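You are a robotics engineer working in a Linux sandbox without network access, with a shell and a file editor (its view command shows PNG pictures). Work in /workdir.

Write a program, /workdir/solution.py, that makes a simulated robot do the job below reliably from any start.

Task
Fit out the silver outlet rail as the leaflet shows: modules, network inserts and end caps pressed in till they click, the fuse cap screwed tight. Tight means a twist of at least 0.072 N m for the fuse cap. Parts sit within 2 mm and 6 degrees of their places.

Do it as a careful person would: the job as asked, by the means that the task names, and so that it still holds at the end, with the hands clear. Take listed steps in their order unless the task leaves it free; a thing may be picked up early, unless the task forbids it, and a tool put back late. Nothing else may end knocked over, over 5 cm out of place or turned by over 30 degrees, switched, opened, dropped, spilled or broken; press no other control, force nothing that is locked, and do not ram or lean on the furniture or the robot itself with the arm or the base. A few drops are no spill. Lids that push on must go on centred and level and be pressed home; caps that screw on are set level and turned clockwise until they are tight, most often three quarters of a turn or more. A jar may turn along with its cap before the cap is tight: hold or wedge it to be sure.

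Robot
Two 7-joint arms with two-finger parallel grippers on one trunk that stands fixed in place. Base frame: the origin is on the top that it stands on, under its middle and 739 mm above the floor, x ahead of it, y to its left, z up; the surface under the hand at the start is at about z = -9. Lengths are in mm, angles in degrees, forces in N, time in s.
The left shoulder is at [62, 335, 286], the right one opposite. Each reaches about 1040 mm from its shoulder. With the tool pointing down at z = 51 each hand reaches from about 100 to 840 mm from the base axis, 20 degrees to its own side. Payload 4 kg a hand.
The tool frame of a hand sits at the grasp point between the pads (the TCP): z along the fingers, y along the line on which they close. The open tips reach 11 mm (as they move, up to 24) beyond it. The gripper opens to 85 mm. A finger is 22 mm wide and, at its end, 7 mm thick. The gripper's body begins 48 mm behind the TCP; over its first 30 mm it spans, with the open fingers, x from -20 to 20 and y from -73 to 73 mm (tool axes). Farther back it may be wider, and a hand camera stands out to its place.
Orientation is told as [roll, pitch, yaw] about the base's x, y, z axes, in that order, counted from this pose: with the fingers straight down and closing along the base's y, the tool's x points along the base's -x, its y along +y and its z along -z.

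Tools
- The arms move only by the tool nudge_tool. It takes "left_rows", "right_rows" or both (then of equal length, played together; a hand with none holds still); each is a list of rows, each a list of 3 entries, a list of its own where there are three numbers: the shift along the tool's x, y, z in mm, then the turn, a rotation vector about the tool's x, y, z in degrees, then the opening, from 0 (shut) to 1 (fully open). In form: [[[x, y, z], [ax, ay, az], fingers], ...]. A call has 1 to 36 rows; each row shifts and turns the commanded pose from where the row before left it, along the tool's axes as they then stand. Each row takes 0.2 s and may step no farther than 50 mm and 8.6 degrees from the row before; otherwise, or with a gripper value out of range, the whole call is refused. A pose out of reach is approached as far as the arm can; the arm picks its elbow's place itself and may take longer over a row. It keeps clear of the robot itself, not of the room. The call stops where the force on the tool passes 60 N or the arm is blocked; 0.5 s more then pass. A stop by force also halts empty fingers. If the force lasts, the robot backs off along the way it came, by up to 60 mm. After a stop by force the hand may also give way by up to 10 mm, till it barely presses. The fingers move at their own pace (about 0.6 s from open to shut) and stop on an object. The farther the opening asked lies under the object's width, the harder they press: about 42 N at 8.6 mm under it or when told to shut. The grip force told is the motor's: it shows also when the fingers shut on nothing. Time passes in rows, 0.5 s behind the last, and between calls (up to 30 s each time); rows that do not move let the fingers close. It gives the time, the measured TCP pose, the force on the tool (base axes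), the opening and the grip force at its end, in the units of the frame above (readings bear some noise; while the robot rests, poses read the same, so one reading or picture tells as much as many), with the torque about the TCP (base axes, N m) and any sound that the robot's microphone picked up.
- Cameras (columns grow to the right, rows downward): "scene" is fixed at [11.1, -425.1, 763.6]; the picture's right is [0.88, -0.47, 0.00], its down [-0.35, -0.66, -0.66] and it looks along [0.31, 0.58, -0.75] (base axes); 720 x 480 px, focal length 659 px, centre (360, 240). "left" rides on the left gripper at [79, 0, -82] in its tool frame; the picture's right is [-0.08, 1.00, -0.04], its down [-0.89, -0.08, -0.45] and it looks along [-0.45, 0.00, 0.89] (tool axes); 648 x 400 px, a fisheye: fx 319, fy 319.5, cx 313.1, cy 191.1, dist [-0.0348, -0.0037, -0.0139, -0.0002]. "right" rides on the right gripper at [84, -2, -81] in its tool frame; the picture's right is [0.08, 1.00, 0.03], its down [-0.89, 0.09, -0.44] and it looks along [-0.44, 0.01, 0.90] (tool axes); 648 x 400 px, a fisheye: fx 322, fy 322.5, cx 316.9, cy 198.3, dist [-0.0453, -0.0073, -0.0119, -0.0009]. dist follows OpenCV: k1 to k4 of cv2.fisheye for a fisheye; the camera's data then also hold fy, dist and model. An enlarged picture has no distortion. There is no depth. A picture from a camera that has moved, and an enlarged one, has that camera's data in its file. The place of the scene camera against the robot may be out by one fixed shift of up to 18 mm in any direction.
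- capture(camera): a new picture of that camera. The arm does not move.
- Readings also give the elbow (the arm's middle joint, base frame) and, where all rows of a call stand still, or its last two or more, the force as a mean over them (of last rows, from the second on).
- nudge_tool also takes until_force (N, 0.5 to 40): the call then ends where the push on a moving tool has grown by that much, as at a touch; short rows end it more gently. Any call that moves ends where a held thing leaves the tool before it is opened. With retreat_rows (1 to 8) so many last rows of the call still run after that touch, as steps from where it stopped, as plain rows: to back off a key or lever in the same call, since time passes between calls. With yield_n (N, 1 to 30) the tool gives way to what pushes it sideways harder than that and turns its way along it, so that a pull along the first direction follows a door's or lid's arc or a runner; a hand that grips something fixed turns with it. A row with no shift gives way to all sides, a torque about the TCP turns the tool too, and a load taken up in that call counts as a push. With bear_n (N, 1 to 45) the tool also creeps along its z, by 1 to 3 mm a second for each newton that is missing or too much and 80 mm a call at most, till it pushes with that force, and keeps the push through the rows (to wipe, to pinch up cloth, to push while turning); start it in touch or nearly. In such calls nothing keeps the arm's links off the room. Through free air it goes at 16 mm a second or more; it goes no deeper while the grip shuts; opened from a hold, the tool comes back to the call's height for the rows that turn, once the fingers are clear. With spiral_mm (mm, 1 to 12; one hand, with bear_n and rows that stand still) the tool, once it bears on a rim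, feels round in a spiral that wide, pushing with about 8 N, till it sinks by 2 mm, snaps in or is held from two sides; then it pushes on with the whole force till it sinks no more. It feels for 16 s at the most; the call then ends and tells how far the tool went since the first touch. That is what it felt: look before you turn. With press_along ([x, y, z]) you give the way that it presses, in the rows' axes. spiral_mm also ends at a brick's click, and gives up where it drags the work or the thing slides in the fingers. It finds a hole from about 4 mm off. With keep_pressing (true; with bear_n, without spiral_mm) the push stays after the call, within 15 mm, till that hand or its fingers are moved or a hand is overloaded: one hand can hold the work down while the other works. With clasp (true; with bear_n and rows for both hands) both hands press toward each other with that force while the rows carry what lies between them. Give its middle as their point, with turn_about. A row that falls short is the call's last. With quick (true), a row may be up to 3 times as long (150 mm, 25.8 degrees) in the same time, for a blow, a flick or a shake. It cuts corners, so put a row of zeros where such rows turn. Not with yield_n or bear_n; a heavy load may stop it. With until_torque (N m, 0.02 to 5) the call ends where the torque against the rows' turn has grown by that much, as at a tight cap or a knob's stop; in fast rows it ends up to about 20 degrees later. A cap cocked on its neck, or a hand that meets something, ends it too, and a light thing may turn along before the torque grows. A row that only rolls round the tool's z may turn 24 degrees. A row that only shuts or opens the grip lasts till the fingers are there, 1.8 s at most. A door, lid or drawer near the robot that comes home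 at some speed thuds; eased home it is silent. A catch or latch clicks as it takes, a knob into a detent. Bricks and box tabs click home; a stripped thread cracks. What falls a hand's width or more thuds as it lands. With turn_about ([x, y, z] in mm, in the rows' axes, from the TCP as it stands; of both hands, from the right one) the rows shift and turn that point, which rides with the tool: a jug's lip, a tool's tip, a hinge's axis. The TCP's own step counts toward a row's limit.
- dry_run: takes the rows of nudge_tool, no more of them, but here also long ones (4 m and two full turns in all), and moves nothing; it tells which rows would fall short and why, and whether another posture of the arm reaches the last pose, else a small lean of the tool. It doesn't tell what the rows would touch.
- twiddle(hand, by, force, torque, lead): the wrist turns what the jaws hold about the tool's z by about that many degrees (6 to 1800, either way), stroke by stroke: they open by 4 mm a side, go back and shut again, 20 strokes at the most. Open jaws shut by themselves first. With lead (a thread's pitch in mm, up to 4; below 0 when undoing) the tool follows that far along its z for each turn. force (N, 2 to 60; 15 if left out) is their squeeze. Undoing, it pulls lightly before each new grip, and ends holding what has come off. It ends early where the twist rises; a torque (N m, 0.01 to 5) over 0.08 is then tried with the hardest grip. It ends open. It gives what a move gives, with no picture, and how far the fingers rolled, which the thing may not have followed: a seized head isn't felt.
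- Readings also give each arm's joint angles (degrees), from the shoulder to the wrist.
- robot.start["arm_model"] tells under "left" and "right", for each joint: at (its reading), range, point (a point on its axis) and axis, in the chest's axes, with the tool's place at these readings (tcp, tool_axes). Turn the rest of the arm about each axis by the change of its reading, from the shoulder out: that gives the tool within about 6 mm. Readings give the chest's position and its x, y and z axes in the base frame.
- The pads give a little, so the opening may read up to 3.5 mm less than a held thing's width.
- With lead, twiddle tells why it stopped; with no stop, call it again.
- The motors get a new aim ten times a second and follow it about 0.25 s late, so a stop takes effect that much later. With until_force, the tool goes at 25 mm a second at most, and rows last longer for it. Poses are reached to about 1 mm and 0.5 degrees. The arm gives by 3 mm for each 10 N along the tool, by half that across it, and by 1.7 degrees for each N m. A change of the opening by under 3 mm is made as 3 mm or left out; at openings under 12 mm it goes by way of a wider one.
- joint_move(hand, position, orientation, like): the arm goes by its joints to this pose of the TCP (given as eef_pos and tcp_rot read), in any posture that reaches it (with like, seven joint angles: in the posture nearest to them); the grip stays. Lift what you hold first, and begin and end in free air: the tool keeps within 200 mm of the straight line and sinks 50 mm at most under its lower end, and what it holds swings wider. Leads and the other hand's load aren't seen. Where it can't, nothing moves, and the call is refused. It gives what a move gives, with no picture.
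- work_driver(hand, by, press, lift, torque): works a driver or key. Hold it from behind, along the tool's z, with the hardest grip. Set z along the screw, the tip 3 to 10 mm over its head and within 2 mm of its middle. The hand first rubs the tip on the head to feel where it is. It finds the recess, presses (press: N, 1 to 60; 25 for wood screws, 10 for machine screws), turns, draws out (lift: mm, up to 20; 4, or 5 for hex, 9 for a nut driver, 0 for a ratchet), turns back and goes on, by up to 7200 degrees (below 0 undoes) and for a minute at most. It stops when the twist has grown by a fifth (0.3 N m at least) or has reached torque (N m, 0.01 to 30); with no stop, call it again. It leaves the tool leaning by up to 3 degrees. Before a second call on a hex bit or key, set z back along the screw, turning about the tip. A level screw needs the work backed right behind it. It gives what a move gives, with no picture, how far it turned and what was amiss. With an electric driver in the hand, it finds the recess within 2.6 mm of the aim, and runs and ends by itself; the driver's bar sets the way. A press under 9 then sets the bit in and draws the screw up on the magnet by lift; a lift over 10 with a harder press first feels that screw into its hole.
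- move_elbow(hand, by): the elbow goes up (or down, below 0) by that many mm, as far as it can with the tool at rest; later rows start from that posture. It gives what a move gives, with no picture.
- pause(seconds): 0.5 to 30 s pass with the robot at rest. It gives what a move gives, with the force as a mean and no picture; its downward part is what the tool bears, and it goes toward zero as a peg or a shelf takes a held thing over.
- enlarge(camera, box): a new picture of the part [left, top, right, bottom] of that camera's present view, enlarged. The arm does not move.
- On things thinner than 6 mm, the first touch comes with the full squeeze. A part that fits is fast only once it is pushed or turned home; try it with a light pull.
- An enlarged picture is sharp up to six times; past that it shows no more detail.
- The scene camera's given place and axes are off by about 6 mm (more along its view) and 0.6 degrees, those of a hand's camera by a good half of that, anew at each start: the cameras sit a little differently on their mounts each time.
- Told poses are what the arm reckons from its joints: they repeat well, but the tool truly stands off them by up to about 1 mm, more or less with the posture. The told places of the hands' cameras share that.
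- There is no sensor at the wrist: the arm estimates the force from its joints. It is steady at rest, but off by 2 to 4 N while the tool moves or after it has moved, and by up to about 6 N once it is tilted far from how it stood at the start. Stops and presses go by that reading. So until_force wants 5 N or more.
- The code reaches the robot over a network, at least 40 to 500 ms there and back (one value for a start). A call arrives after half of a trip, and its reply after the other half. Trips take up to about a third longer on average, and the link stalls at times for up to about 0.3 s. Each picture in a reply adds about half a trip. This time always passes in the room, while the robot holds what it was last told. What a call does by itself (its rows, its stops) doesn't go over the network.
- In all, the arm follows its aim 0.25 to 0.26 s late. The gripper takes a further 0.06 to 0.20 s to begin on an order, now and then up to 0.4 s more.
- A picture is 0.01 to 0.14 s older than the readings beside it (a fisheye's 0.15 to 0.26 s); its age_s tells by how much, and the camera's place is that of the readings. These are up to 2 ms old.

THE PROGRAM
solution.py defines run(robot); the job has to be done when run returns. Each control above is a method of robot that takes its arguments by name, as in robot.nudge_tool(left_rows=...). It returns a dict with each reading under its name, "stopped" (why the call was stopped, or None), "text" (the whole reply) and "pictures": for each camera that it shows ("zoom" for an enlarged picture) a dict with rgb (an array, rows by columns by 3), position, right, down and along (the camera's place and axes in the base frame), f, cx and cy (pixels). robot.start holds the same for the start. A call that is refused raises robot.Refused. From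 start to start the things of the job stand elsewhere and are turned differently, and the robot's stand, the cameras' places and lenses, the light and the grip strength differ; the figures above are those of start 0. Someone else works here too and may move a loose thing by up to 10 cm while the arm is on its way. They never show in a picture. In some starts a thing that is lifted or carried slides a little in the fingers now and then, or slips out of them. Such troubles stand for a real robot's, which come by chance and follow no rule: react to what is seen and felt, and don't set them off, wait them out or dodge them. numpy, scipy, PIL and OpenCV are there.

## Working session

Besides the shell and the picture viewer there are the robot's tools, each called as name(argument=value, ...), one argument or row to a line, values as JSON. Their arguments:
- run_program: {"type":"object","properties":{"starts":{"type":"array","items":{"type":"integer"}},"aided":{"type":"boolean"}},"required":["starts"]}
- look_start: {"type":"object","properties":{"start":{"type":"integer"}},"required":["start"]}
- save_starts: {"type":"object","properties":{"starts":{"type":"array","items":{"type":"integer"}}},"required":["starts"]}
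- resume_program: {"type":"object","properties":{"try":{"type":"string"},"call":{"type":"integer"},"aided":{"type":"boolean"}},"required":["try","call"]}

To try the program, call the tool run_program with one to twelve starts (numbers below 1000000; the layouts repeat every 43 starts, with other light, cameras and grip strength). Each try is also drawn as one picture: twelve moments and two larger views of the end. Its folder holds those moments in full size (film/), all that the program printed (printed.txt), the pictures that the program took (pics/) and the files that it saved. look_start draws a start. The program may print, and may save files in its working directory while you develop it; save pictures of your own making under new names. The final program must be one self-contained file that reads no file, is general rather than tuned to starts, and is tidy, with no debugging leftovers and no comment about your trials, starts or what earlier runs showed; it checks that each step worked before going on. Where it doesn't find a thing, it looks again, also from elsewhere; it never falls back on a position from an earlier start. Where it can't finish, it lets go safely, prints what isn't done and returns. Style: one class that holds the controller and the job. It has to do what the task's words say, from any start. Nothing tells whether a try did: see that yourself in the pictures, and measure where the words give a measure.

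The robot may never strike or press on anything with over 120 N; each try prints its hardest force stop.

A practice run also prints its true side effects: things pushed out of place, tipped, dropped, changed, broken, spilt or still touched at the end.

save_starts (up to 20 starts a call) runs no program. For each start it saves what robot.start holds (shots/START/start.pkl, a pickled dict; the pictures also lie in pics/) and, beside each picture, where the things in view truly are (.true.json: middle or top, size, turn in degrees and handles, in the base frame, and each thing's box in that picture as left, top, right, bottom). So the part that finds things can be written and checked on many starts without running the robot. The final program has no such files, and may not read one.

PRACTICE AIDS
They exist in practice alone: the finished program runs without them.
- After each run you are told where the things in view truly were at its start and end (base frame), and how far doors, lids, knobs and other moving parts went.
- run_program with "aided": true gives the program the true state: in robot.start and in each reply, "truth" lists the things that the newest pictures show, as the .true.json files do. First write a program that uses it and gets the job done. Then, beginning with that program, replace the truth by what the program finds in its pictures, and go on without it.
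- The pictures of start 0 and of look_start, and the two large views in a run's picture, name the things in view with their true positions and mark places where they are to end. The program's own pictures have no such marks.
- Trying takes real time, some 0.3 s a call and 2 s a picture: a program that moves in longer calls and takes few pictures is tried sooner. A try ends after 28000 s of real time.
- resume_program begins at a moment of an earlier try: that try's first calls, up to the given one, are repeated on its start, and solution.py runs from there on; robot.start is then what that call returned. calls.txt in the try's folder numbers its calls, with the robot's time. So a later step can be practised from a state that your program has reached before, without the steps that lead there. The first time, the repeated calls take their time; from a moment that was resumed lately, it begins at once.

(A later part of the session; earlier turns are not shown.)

View /workdir/v/a.png

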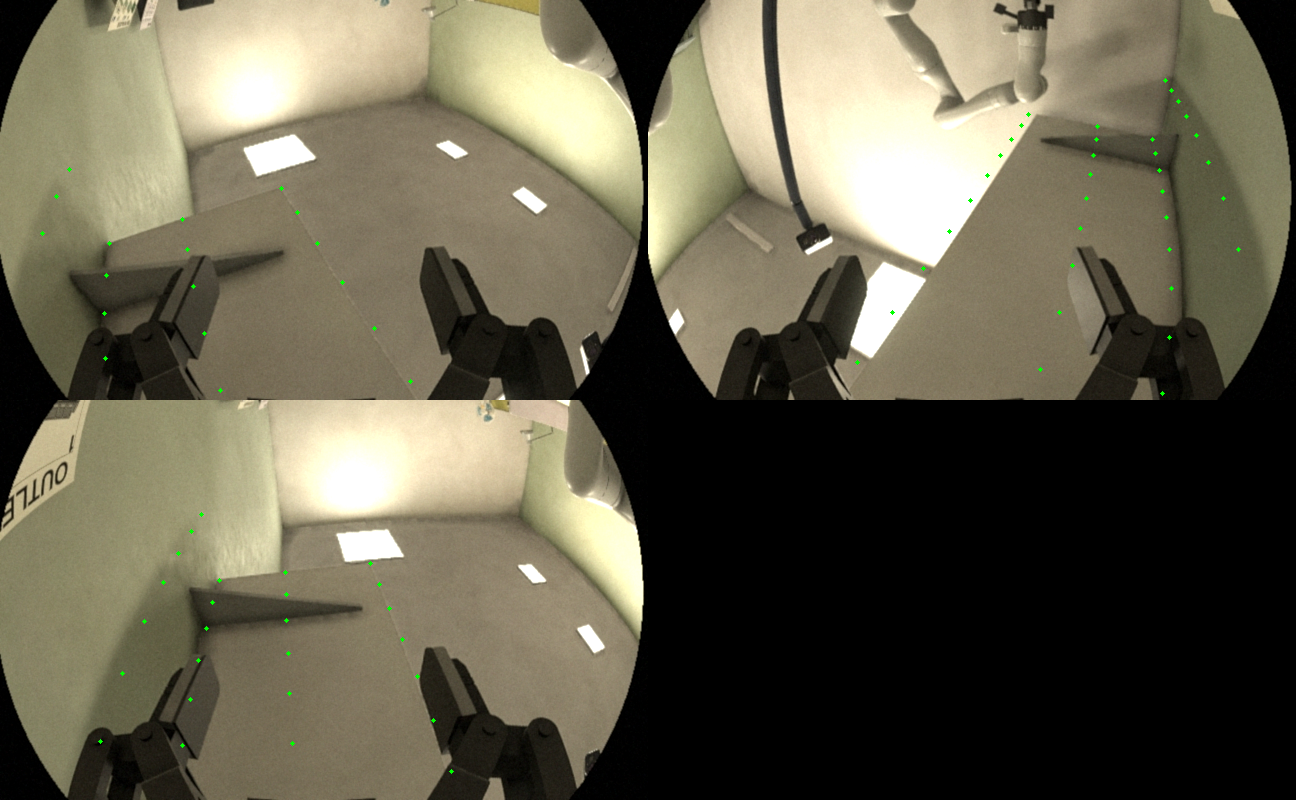

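```bash
cd /workdir && ls && wc -l src/* && cat src/a_geometry.py src/b_shapes.py
```

```text
build.py
dev.py
dims.py
dims2.py
exlib.py
fake.py
ld.py
leaf_rect.py
lib_show.py
mont.py
old_closeups.py
pics
room.py
runs
shots
solution.py
src
start0
t_board.py
t_park.py
t_phys.py
t_survey.py
t_tour.py
t_up.py
t_up2.py
trace.py
v
  125 src/a_geometry.py
  156 src/b_shapes.py
  187 src/c_vision.py
   84 src/c_vision2.py
  160 src/d_arm.py
   11 src/e_room.py
  141 src/m_controller.py
   60 src/n_looking.py
  924 total
"""Fits out the outlet rail: eight modules, the fuse cap, two network inserts and two end caps."""
import contextlib
import itertools
from types import SimpleNamespace as Record

import cv2
import numpy as np
from scipy.spatial import ConvexHull
from scipy.spatial.transform import Rotation

# ---------------------------------------------------------------------------------------------
# Poses are 4 x 4 matrices in the base frame. Lengths are in mm, angles in degrees.
# ---------------------------------------------------------------------------------------------

X, Y, Z = np.eye(3)
DOWN = np.diag([-1.0, 1.0, -1.0])


def unit(vector):
    return vector / (np.linalg.norm(vector, axis=-1, keepdims=True) + 1e-12)


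def turn(vector):
    """The rotation matrix of a rotation vector."""
    return cv2.Rodrigues(np.radians(vector))[0]


def turn_of(matrix):
    """The rotation vector of a rotation matrix."""
    return Rotation.from_matrix(matrix).as_rotvec(degrees=True)


def angle_between(a, b):
    return float(np.degrees(np.arccos(np.clip(unit(a) @ unit(b), -1, 1))))


def align(a, b):
    """The smallest rotation that takes direction a to direction b."""
    return turn(unit(np.cross(a, b)) * angle_between(a, b))


def frame(place=(0, 0, 0), axes=np.eye(3)):
    pose = np.eye(4)
    pose[:3, :3], pose[:3, 3] = axes, place
    return pose


def inverse(pose):
    return frame(-pose[:3, 3] @ pose[:3, :3], pose[:3, :3].T)


def shifted(pose, shift):
    return frame(pose[:3, 3] + shift, pose[:3, :3])


def apply(pose, points):
    return np.asarray(points) @ pose[:3, :3].T + pose[:3, 3]


def within(pose, points):
    return (np.asarray(points) - pose[:3, 3]) @ pose[:3, :3]


def apart(a, b):
    """The distance and the angle between two poses."""
    cosine = (np.trace(a[:3, :3].T @ b[:3, :3]) - 1) / 2
    return float(np.linalg.norm(a[:3, 3] - b[:3, 3])), float(np.degrees(np.arccos(np.clip(cosine, -1, 1))))


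def tool_axes(yaw, tilt=0.0):
    """Fingers down, then leant about the closing line; a positive tilt raises the camera."""
    return turn(Z * yaw) @ DOWN @ turn(Y * tilt)


def box(low, high, pose=np.eye(4)):
    """A box as the pose of its middle and its half sizes."""
    low, high = np.asarray(low, float), np.asarray(high, float)
    return pose @ frame((low + high) / 2), np.abs(high - low) / 2


def placed(boxes, pose):
    return [(pose @ middle, half) for middle, half in boxes]


def distance_to(boxes, points):
    """Each point's distance from the nearest box, below zero inside one."""
    nearest = np.full(np.shape(points)[:-1], 1e4)
    for middle, half in boxes:
        out = np.abs(within(middle, points)) - half
        gap = np.sqrt((np.maximum(out, 0) ** 2).sum(-1)) + np.minimum(out.max(-1), 0)
        nearest = np.minimum(nearest, gap)
    return nearest


def hidden(boxes, points, eye, grow=0.0):
    """Which points have a box between them and the eye."""
    covered = np.zeros(len(points), bool)
    for middle, half in boxes:
        start = within(middle, eye)
        way = within(middle, points) - start + 1e-9
        one, other = (-half - grow - start) / way, (half + grow - start) / way
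        enters, leaves = np.minimum(one, other).max(1), np.maximum(one, other).min(1)
        covered |= (enters < leaves) & (enters < 1) & (leaves > 0)
    return covered



def gaps_between(ones, others):
    """The gap between each box of one list and each of another, below zero where they overlap."""
    a, b = np.array([one[0] for one in ones])[:, None], np.array([other[0] for other in others])[None]
    half_a, half_b = np.array([one[1] for one in ones])[:, None], np.array([other[1] for other in others])[None]
    axes_a, axes_b = np.broadcast_arrays(a[..., :3, :3].swapaxes(2, 3), b[..., :3, :3].swapaxes(2, 3))
    crossed = np.cross(axes_a[:, :, :, None], axes_b[:, :, None]).reshape(len(ones), len(others), 9, 3)
    tests = np.concatenate([axes_a, axes_b, unit(crossed + 1e-5)], 2).swapaxes(2, 3)
    spans = half_a[:, :, None] @ np.abs(axes_a @ tests) + half_b[:, :, None] @ np.abs(axes_b @ tests)
    return (np.abs((a - b)[:, :, None, :3, 3] @ tests) - spans).max((2, 3))


def poses_between(a, b, step, swing):
    """Evenly spaced poses that lead from one pose to another."""
    spin = turn_of(a[:3, :3].T @ b[:3, :3])
    count = int(max(apart(a, b)[0] / step, np.linalg.norm(spin) / swing)) + 1
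    return [frame(a[:3, 3] + (b - a)[:3, 3] * share, a[:3, :3] @ turn(spin * share))
            for share in np.arange(1, count + 1) / count]

# ---------------------------------------------------------------------------------------------
# The kit's shapes, at size 1. A part stands on z = 0 as it does in the rail, x along the rail.
# ---------------------------------------------------------------------------------------------

COLOURS = ['red', 'orange', 'yellow', 'green', 'teal', 'blue', 'rocker', 'brass', 'white', 'grey', 'black', 'silver']
PITCHES = {'black': 30, 'grey': 30, 'white': 45, 'red': 45, 'green': 30, 'yellow': 30, 'teal': 45}
BAYS = [(-135, 30), (-105, 30), (-67.5, 45), (-22.5, 45), (22.5, 45), (60, 30), (90, 30), (127.5, 45)]
TONGUES = (-161.8, 161.8)
RAIL_ON_BOARD = np.array([0.0, -75.0, 0.0])
PLAN_ON_LEAFLET = np.array([134.0, 44.5, 0.0])
BOARD_THICKNESS, RAIL_HEIGHT, MODULE_HEIGHT, FLANGE = 6.0, 34.0, 33.0, 11.0


def oblong(width, depth, x=0.0, y=0.0):
    return np.array([[1, 1], [-1, 1], [-1, -1], [1, -1]]) * [width / 2, depth / 2] + [x, y]


def disc(diameter, x=0.0, y=0.0):
    angles = np.linspace(0, 2 * np.pi, 24, endpoint=False)
    return np.stack([np.cos(angles), np.sin(angles)], 1) * diameter / 2 + [x, y]


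def make_shape(solids, marks=(), spacing=2.5):
    """Sample points along a thing's edges and on its faces, and the boxes that it fills.

    A solid is (colour, lower outline, its height, upper outline, its height). A mark is an
    opening or a print on a face: (colour, outline, height, 1 if it looks up or else -1).
    """
    edges, faces, boxes, cores = [], [], [], []

    def ring(outline, height):
        return np.column_stack([outline, np.full(len(outline), height)])

    def steps(length):
        count = max(1, round(length / spacing))
        return (np.arange(count) + 0.5) / count

    def add_edge(a, b, one, other, smooth=False):
        length = np.linalg.norm(b - a)
        along = steps(length)
        edges.extend([*(a + (b - a) * t), *unit(b - a), *one, *other, smooth, length / len(along)] for t in along)

    def inside(outline, point):
        return cv2.pointPolygonTest(np.float32(outline), (float(point[0]), float(point[1])), True)

    def add_face(colour, outline, height, normal, skipped):
        low, size = outline.min(0), np.ptp(outline, axis=0)
        for u, v in itertools.product(steps(size[0]), steps(size[1])):
            point = low + size * [u, v]
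            if inside(outline, point) > 0.8 and all(
                    inside(mark[1], point) < -0.8 for mark in skipped if abs(mark[2] - height) < 1):
                faces.append([*point, height, *normal, COLOURS.index(colour)])

    for colour, lower, foot, upper, top in solids:
        low, high = ring(lower, foot), ring(upper, top)
        sides = unit(np.cross(np.roll(low, -1, 0) - low, high - low))
        for i, side in enumerate(sides):
            j = (i + 1) % len(sides)
            add_edge(low[i], low[j], side, -Z)
            add_edge(high[i], high[j], side, Z)
            if top - foot > 3.5:
                add_edge(low[i], high[i], side, sides[i - 1], len(sides) > 4)
                for u, v in itertools.product(steps(np.linalg.norm(low[j] - low[i])), steps(top - foot)):
                    point = low[i] + (low[j] - low[i]) * u + (high[i] - low[i]) * v
                    faces.append([*point, *side, COLOURS.index(colour)])
        add_face(colour, lower, foot, -Z, marks)
        add_face(colour, upper, top, Z, marks)
        corners = np.vstack([low, high])
        boxes.append(box(corners.min(0), corners.max(0)))
        narrow = np.minimum(np.ptp(low, axis=0), np.ptp(high, axis=0))[:2] / 2
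        for share in ([1, 1],) if len(sides) == 4 else ([0.92, 0.38], [0.7, 0.7], [0.38, 0.92]):
            cores.append((boxes[-1][0], np.append(narrow * share, boxes[-1][1][2])))
    for index, (colour, outline, height, facing) in enumerate(marks):
        corners = ring(outline, height)
        for a, b in zip(corners, np.roll(corners, -1, 0)):
            add_edge(a, b, Z * facing, Z * facing)
        if colour:
            add_face(colour, outline, height, Z * facing, marks[index + 1:])

    edges, faces = np.array(edges, float), np.array(faces, float)
    faces = faces[distance_to(cores, faces[:, :3] + faces[:, 3:6] * 0.6) > 0]
    low, high = edges[:, :3].min(0), edges[:, :3].max(0)
    return Record(points=edges[:, :3], tangents=edges[:, 3:6], normals=edges[:, 6:12].reshape(-1, 2, 3),
                  smooth=edges[:, 12] > 0, lengths=edges[:, 13], spots=faces[:, :3], facing=faces[:, 3:6],
                  colours=faces[:, 6].astype(int), boxes=boxes, cores=cores, middle=(low + high) / 2,
                  radius=float(np.linalg.norm(high - low)) / 2,
                  corners=np.vstack([ring(*pair) for solid in solids for pair in (solid[1:3], solid[3:5])]))


def prism(colour, outline, foot, top):
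    return colour, outline, foot, outline, top


def tapered(colour, width, depth, chamfer, top):
    """A block with chamfered lower edges."""
    return [(colour, oblong(width - 2 * chamfer, depth - 2 * chamfer), 0, oblong(width, depth), chamfer),
            prism(colour, oblong(width, depth), chamfer, top)]


def part_shape(kind):
    """An end cap, an insert, the fuse cap, or the module of that colour."""
    if kind == 'end cap':
        return make_shape([prism('blue', oblong(17.8, 51.7), 0, 41)], [(None, oblong(9.6, 38.4), 0, -1)])
    if kind == 'insert':
        return make_shape(tapered('orange', 15, 17, 1.2, 21.5), [('black', oblong(12, 13), 21.5, 1)], 1.8)
    if kind == 'fuse cap':
        return make_shape([prism('brass', disc(9.1), 0, 11.7), prism('black', disc(23), 11.7, 26.7)], (), 2)
    solids = tapered(kind, PITCHES[kind] - 4.8, 43.3, 1.85, 22.3)
    solids.append(prism(kind, oblong(PITCHES[kind] - 0.8, 51.7), 22.3, MODULE_HEIGHT))
    if kind == 'black':
        solids.append(prism('rocker', oblong(14, 26), MODULE_HEIGHT, 36))
    marks = {'black': [], 'grey': [(None, disc(10.4))], 'white': [(None, disc(37.8))], 'red': [('red', disc(37.8))],
             'green': [(None, oblong(13.7, 6.2, 0, y)) for y in (-10.35, 10.35)], 'yellow': [(None, oblong(7.9, 17.6))],
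             'teal': [(None, oblong(15.8, 17.7, 0, y)) for y in (-11.5, 11.5)]}[kind]
    return make_shape(solids, [(colour, outline, MODULE_HEIGHT, 1) for colour, outline in marks])


def rail_shape(y=0.0, beside=(), spacing=3.5):
    """The rail with its bays and the two tongues that take the end caps."""
    solids = [prism('silver', oblong(303.8, 51.4, 0, y), 0, RAIL_HEIGHT), *beside]
    for x in TONGUES:
        solids += [prism('silver', oblong(8, 36, x, y), 3, 23.1),
                   ('silver', oblong(8, 36, x, y), 23.1, oblong(5.6, 33.6, x, y), 24.3)]
    return make_shape(solids, [(None, oblong(pitch - 3.8, 44.6, x, y), RAIL_HEIGHT, 1) for x, pitch in BAYS], spacing)


def board_shape():
    """The board, whose top is at z = 0, with the rail on it."""
    return rail_shape(RAIL_ON_BOARD[1], [prism('grey', oblong(540, 260), -BOARD_THICKNESS, 0)], 9)


def leaflet_shape():
    """The sheet, from the middle of its lower edge, with its panels and its view of the rail from above."""
    panels = [oblong(134.3, 88, x, y) for x in (-134.3, 0, 134.3) for y in (51, 139, 227)]
    return make_shape([prism('white', oblong(420, 300, 0, 150), -3, 0)],
                      [(None, outline, 0, 1) for outline in panels[::2] + [oblong(122, 18.4, *PLAN_ON_LEAFLET[:2])]], 12)


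def scaled(shape, factor):
    larger = Record(**vars(shape))
    for name in ('points', 'lengths', 'spots', 'middle', 'radius', 'corners'):
        setattr(larger, name, getattr(shape, name) * factor)
    larger.boxes, larger.cores = ([(frame(middle[:3, 3] * factor), half * factor) for middle, half in boxes]
                                  for boxes in (shape.boxes, shape.cores))
    return larger


def resting_poses(shape):
    """A part as it rests over the origin: upright, on either side, and upside down."""
    planes = ConvexHull(shape.corners - shape.middle).equations
    poses = []
    for down in (-Z, X, Y, Z):
        plane = planes[np.argmax(planes[:, :3] @ down / -planes[:, 3])]
        axes = DOWN if down[2] > 0 else align(plane[:3], -Z)
        poses.append(frame(-plane[3] * Z - axes @ shape.middle, axes))
    return poses
```

```bash
cd /workdir && cat src/c_vision.py src/c_vision2.py
```

```text
# ---------------------------------------------------------------------------------------------
# Seeing: shapes are searched for by their edges, fitted to them, and judged by edges and colours.
# ---------------------------------------------------------------------------------------------

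def make_view(picture, camera=None, blind=()):
    """A picture with its camera's pose and the boxes that block its sight."""
    axes = Rotation.from_matrix(np.column_stack([picture[key] for key in ('right', 'down', 'along')]))
    told = frame(picture['position'], axes.as_matrix())
    return Record(rgb=picture['rgb'], camera=camera, told=told, pose=told, blind=list(blind), cache={}, board_colour=0,
                  focal=np.array([picture['f'], picture.get('fy', picture['f'])]),
                  centre=np.array([picture['cx'], picture['cy']]) - 0.5, bend=picture.get('dist'))


def project(view, points):
    local = within(view.pose, points)
    if view.bend is None:
        return view.centre + view.focal * local[..., :2] / np.maximum(local[..., 2:], 1.0)
    angle = np.arctan2(np.linalg.norm(local[..., :2], axis=-1, keepdims=True), local[..., 2:]).clip(0, 1.3)
    bent = angle * (1 + sum(k * angle ** (2 * i + 2) for i, k in enumerate(view.bend)))
    return view.centre + view.focal * unit(local[..., :2]) * bent


def in_sight(view, points, screens=()):
    """Which points lie in the picture with nothing known in front of them."""
    pixels, eye = project(view, points), view.pose[:3, 3]
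    seen = ((pixels > 3) & (pixels < np.array(view.rgb.shape[1::-1]) - 4)).all(1)
    seen &= unit(points - eye) @ view.pose[:3, 2] > 0.55
    return seen & ~hidden(view.blind, points, eye) & ~hidden(screens, points, eye, -0.3)


def sample(image, pixels):
    """The image's values at a two-dimensional array of pixel places."""
    return cv2.remap(image, np.float32(pixels), None, cv2.INTER_LINEAR, borderMode=cv2.BORDER_REPLICATE)


def smoothed(view, blur):
    """The picture in logarithmic brightness, so that edges count alike in light and shade."""
    level = max(0, round(2 * np.log2(blur / 0.8)))
    if level not in view.cache:
        view.cache[level] = np.log(cv2.GaussianBlur(np.float32(view.rgb), (0, 0), 0.8 * 2 ** (level / 2)) + 40)
    return view.cache[level]


def facing_edges(shape, eye):
    """Which of a shape's edge points an eye (in the shape's frame) can see."""
    front = np.einsum('ijk,ik->ij', shape.normals, unit(eye - shape.points)) > 0.02
    seen = np.where(shape.smooth, front[:, 0] != front[:, 1], front.any(1))
    return seen & ~hidden(shape.cores, shape.points, eye, -0.4)


def find_edges(shape, pose, view, reach, screens=()):
    """Looks across each visible edge of a shape, up to reach mm, for the edge in the picture.

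    Gives the points, the directions in space in which they were tested, how far along these the
    picture's edges lie, how clear those are (0 to 1) and what length each point stands for.
    """
    eye = view.pose[:3, 3]
    points = apply(pose, shape.points)
    seen = facing_edges(shape, within(pose, eye)) & in_sight(view, points, screens)
    if seen.sum() < 4:
        return None
    points, tangents = points[seen], shape.tangents[seen] @ pose[:3, :3].T
    across = np.cross(unit(points - eye), tangents)
    lengths = shape.lengths[seen] * np.linalg.norm(across, axis=1)
    across = unit(across)
    pixels = project(view, points)
    per_mm, along = project(view, points + across) - pixels, project(view, points + tangents) - pixels
    zoom = float(np.median(np.linalg.norm(per_mm, axis=1)))
    step = max(reach / 10, 0.5 / zoom)
    count = int(np.ceil(reach / step)) + 2
    offsets = np.arange(-count, count + 1) * step
    blur = max(0.8, 0.8 * step * zoom)
    line = pixels[:, None] + per_mm[:, None] * offsets[:, None]
    strips = [sample(smoothed(view, blur), line + along[:, None] * aside) for aside in (-1, -0.5, 0, 0.5, 1)]
    profile = np.mean(strips, 0)
    slope = np.linalg.norm(profile[:, 2:] - profile[:, :-2], axis=2) / (2 * step * zoom)
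    skew = np.linalg.norm(strips[3] - strips[1], axis=2)[:, 1:-1]
    strength = slope * np.hypot(blur, 0.9) * 2.5
    peaks = (slope[:, 1:-1] >= slope[:, :-2]) & (slope[:, 1:-1] > slope[:, 2:])
    clear = np.maximum(strength - skew, 0)[:, 1:-1]
    clear = peaks * clear ** 2 / (clear ** 2 + 0.1 ** 2)
    best = (clear * np.exp(-(offsets[2:-2] / reach) ** 2)).argmax(1)
    rows = np.arange(len(points))
    before, at, after = (slope[rows, best + i] for i in range(3))
    gaps = offsets[best + 2] + step * np.clip(0.5 * (after - before) / (2 * at - before - after + 1e-9), -1, 1)
    return Record(points=points, across=across, gaps=gaps, clear=clear[rows, best], lengths=lengths,
                  zoom=zoom, seen=seen)


def solve_robustly(blocks, founds, tolerance, spread, drift):
    """The step that best closes the found gaps, outliers aside; each unknown's spread draws it back."""
    step = np.zeros(len(spread))
    if not blocks:
        return step
    matrix, gaps = np.vstack(blocks), np.concatenate([found.gaps for found in founds])
    weights = np.concatenate([found.clear * found.lengths for found in founds])
    stiffness = 1 / np.square(spread)
    for width in (3, 2, 1, 1):
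        trust = weights / (1 + ((gaps - matrix @ step) / (tolerance * width)) ** 2) ** 2 / (3 * tolerance) ** 2
        step = np.linalg.solve((matrix.T * trust) @ matrix + np.diag(stiffness),
                               (matrix.T * trust) @ gaps - stiffness * drift)
    return step


def motion_rows(found, pivot, axes=np.eye(3)):
    """How the found gaps close with a shift (mm) and a turn (degrees) about a pivot."""
    return np.hstack([found.across @ axes, np.radians(np.cross(found.points - pivot, found.across)) @ axes])


def moved(pose, step, pivot):
    spin = turn(step[3:6])
    return frame(pivot + step[:3] + spin @ (pose[:3, 3] - pivot), spin @ pose[:3, :3])


def fit_pose(shape, pose, views, reaches, spread, axes=np.eye(3), screens=()):
    """Draws a shape onto the pictures' edges.

    spread tells how far it may well be off along and about the given axes. Each camera may be
    a little off too.
    """
    size = 6 + 3 * len(views)
    spread = np.concatenate([spread, np.full(size - 6, 0.3 if len(views) > 1 else 0.001)])
    drift, basis = np.zeros(size), np.kron(np.eye(2), axes)
    slack = drift[6:].reshape(-1, 3)
    for reach in reaches:
        pivot = apply(pose, shape.middle)
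        blocks, founds = [], []
        for i, view in enumerate(views):
            found = find_edges(shape, shifted(pose, slack[i]), view, reach, screens)
            if found:
                block = np.zeros((len(found.gaps), size))
                block[:, :6] = motion_rows(found, pivot, axes)
                block[:, 6 + 3 * i:9 + 3 * i] = found.across
                blocks.append(block)
                founds.append(found)
        step = solve_robustly(blocks, founds, reach / 3, spread, drift)
        drift += step
        pose = moved(pose, basis @ step[:6], pivot)
    return pose, slack


def calibrate(shape, pose, scale, views, reaches, doubt):
    """Fits a level shape's pose and size together with how each camera sits off its told place.

    doubt is how many mm the shape's height may be off. Sets the views' poses, and gives the shape's
    pose, its size and the cameras' corrections.
    """
    mounts = {view.camera: np.eye(4) for view in views}
    columns = {camera: slice(7 + 6 * i, 13 + 6 * i) for i, camera in enumerate(mounts)}
    first = 7 + 6 * len(mounts)
    spread = np.array([30, 30, doubt, 0.03, 0.03, 3, 0.05] + [4, 4, 4, 0.4, 0.4, 0.4] * len(mounts)
                      + [0.3] * 3 * len(views))
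    drift = np.zeros(len(spread))
    slack = drift[first:].reshape(-1, 3)
    for view in views:
        view.pose = view.told
    for reach in reaches:
        blocks, founds = [], []
        for i, view in enumerate(views):
            found = find_edges(scaled(shape, scale), shifted(pose, slack[i]), view, reach)
            if found:
                block = np.zeros((len(found.gaps), len(spread)))
                block[:, :6] = motion_rows(found, pose[:3, 3])
                block[:, 6] = ((found.points - pose[:3, 3]) * found.across).sum(1)
                block[:, columns[view.camera]] = -motion_rows(found, view.pose[:3, 3], view.pose[:3, :3])
                block[:, first + 3 * i:first + 3 * i + 3] = found.across
                blocks.append(block)
                founds.append(found)
        step = solve_robustly(blocks, founds, reach / 3, spread, drift)
        drift += step
        pose, scale = moved(pose, step, pose[:3, 3]), scale * (1 + step[6])
        for camera, column in columns.items():
            mounts[camera] = mounts[camera] @ frame(step[column][:3], turn(step[column][3:]))
        for view in views:
            view.pose = view.told @ mounts[view.camera]
    return pose, scale, mounts


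def edge_match(shape, pose, views, tolerance, screens=()):
    """The length of a shape's edges that the pictures bear out, and the length that they ought to show."""
    shown, due = 0.0, 0.0
    for view in views:
        found = find_edges(shape, pose, view, 2 * tolerance, screens)
        if found:
            shown += found.lengths @ (found.clear * np.exp(-(found.gaps / tolerance) ** 2))
            due += found.lengths.sum()
    return shown, due
def make_area(views, corners, margin, cell):
    """A grid over the bench that spans some points, for a search in these views."""
    low, high = np.min(corners, 0)[:2] - margin, np.max(corners, 0)[:2] + margin
    grid = np.stack(np.meshgrid(*(np.arange(a, b, cell) for a, b in zip(low, high)), [0.0], indexing='ij'), -1)
    return Record(views=views, grid=np.float32(grid[:, :, 0]), cell=cell, layers={})


def evidence(area, height):
    """Maps of the area at a height: what speaks for an edge in each of eight directions, and for each colour."""
    level = round(height / (2 * area.cell))
    if level not in area.layers:
        points = area.grid + Z * level * 2 * area.cell
        coarse = points[2::5, 2::5]
        maps, cover = np.zeros((8 + len(COLOURS), *points.shape[:2]), np.float32), 0.7
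        for view in area.views:
            seen = in_sight(view, coarse.reshape(-1, 3)).reshape(coarse.shape[:2])
            if seen.any():
                distance = np.median(np.linalg.norm(coarse[seen] - view.pose[:3, 3], axis=1))
                flat = sample(smoothed(view, 0.6 * area.cell * view.focal[0] / distance), project(view, points))
                seen = cv2.resize(np.float32(seen), points.shape[1::-1])
                maps += seen * np.array(edge_maps(flat) + colour_maps(flat - view.board_colour))
                cover = cover + seen
        area.layers[level] = maps / cover
    return area.layers[level]


def edge_maps(image):
    along_x, along_y = cv2.Sobel(image, -1, 0, 1) / 3, cv2.Sobel(image, -1, 1, 0) / 3
    xx, yy, xy = ((a * b) @ np.ones(3, np.float32) for a, b in ((along_x, along_x), (along_y, along_y), (along_x, along_y)))
    squares = [np.maximum(float(np.cos(angle)) * (yy - xx) - float(np.sin(angle)) * 2 * xy - (xx + yy) / 2, 0)
               for angle in np.arange(8) * np.pi / 4]
    return [square / (square + 0.15 ** 2) - 0.2 for square in squares]


def colour_maps(image):
    return [np.zeros(image.shape[:2], np.float32)] * len(COLOURS)


def search(shape, poses, area, colour_share, count=1, detail=40):
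    """Slides a shape over an area in each of some poses. Gives the best places as (score, pose)."""
    rim = int(max(np.abs(apply(pose, shape.corners)[:, :2]).max() for pose in poses) / area.cell) + 1
    places = area.grid[rim:-rim, rim:-rim]
    rows, columns = places.shape[:2]
    best, which = np.full((rows, columns), -9, np.float32), np.zeros((rows, columns), int)

    def mean_map(points, channels, most):
        total = np.zeros_like(best)
        chosen = np.linspace(0, len(points) - 1, most).astype(int)
        for point, channel in zip(points[chosen], channels[chosen]):
            i, j = rim + round(point[0] / area.cell), rim + round(point[1] / area.cell)
            total += evidence(area, point[2])[channel, i:i + rows, j:j + columns]
        return total / most

    for index, pose in enumerate(poses):
        above, tangents = within(pose, Z * 1e5), shape.tangents @ pose[:3, :3].T
        edges = facing_edges(shape, above) & (np.abs(tangents[:, 2]) < 0.9)
        directions = np.round(np.arctan2(tangents[:, 1], tangents[:, 0]) * 8 / np.pi).astype(int) % 8
        score = mean_map(apply(pose, shape.points[edges]), directions[edges], detail)
        if colour_share:
            spots = (shape.facing @ pose[2, :3] > 0.5) & ~hidden(shape.cores, shape.spots, above, -0.4)
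            score += colour_share * mean_map(apply(pose, shape.spots[spots]), 8 + shape.colours[spots], detail // 2)
        which[score > best] = index
        best = np.maximum(best, score)
    peaks = sorted(zip(*np.nonzero(best >= cv2.dilate(best, np.ones((9, 9))))), key=lambda at: -best[at])
    return [(float(best[at]), shifted(poses[which[at]], places[at])) for at in peaks[:count]]


def find_board(views):
    """The board in pictures of the whole bench: how well it shows there (0 to 1), its pose and its size."""
    shape, results = board_shape(), []
    poses = [frame(axes=turn(Z * yaw)) for yaw in np.arange(-130, -49, 2)]
    for area in [make_area([view], [[180, -300], [440, 240]], 330, 4) for view in views]:
        guesses = [(score, pose, scale) for scale in np.arange(0.9, 1.11, 0.02)
                   for score, pose in search(scaled(shape, scale), poses, area, 0, 3, 130)]
        tried = []
        for _, pose, scale in sorted(guesses, key=lambda guess: -guess[0]):
            if len(tried) < 5 and all(apart(pose, other)[0] > 20 for other, _ in tried):
                tried.append((pose, scale))
        results += tried
    for index, (pose, scale) in enumerate(results):
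        pose, scale, _ = calibrate(shape, pose, scale, views, [16, 14, 12, 9, 7, 5, 4, 3], 4)
        shown, due = edge_match(scaled(shape, scale), pose, views, 2)
        results[index] = shown / (due + 500), pose, scale
    return max(results, key=lambda result: result[0])
```

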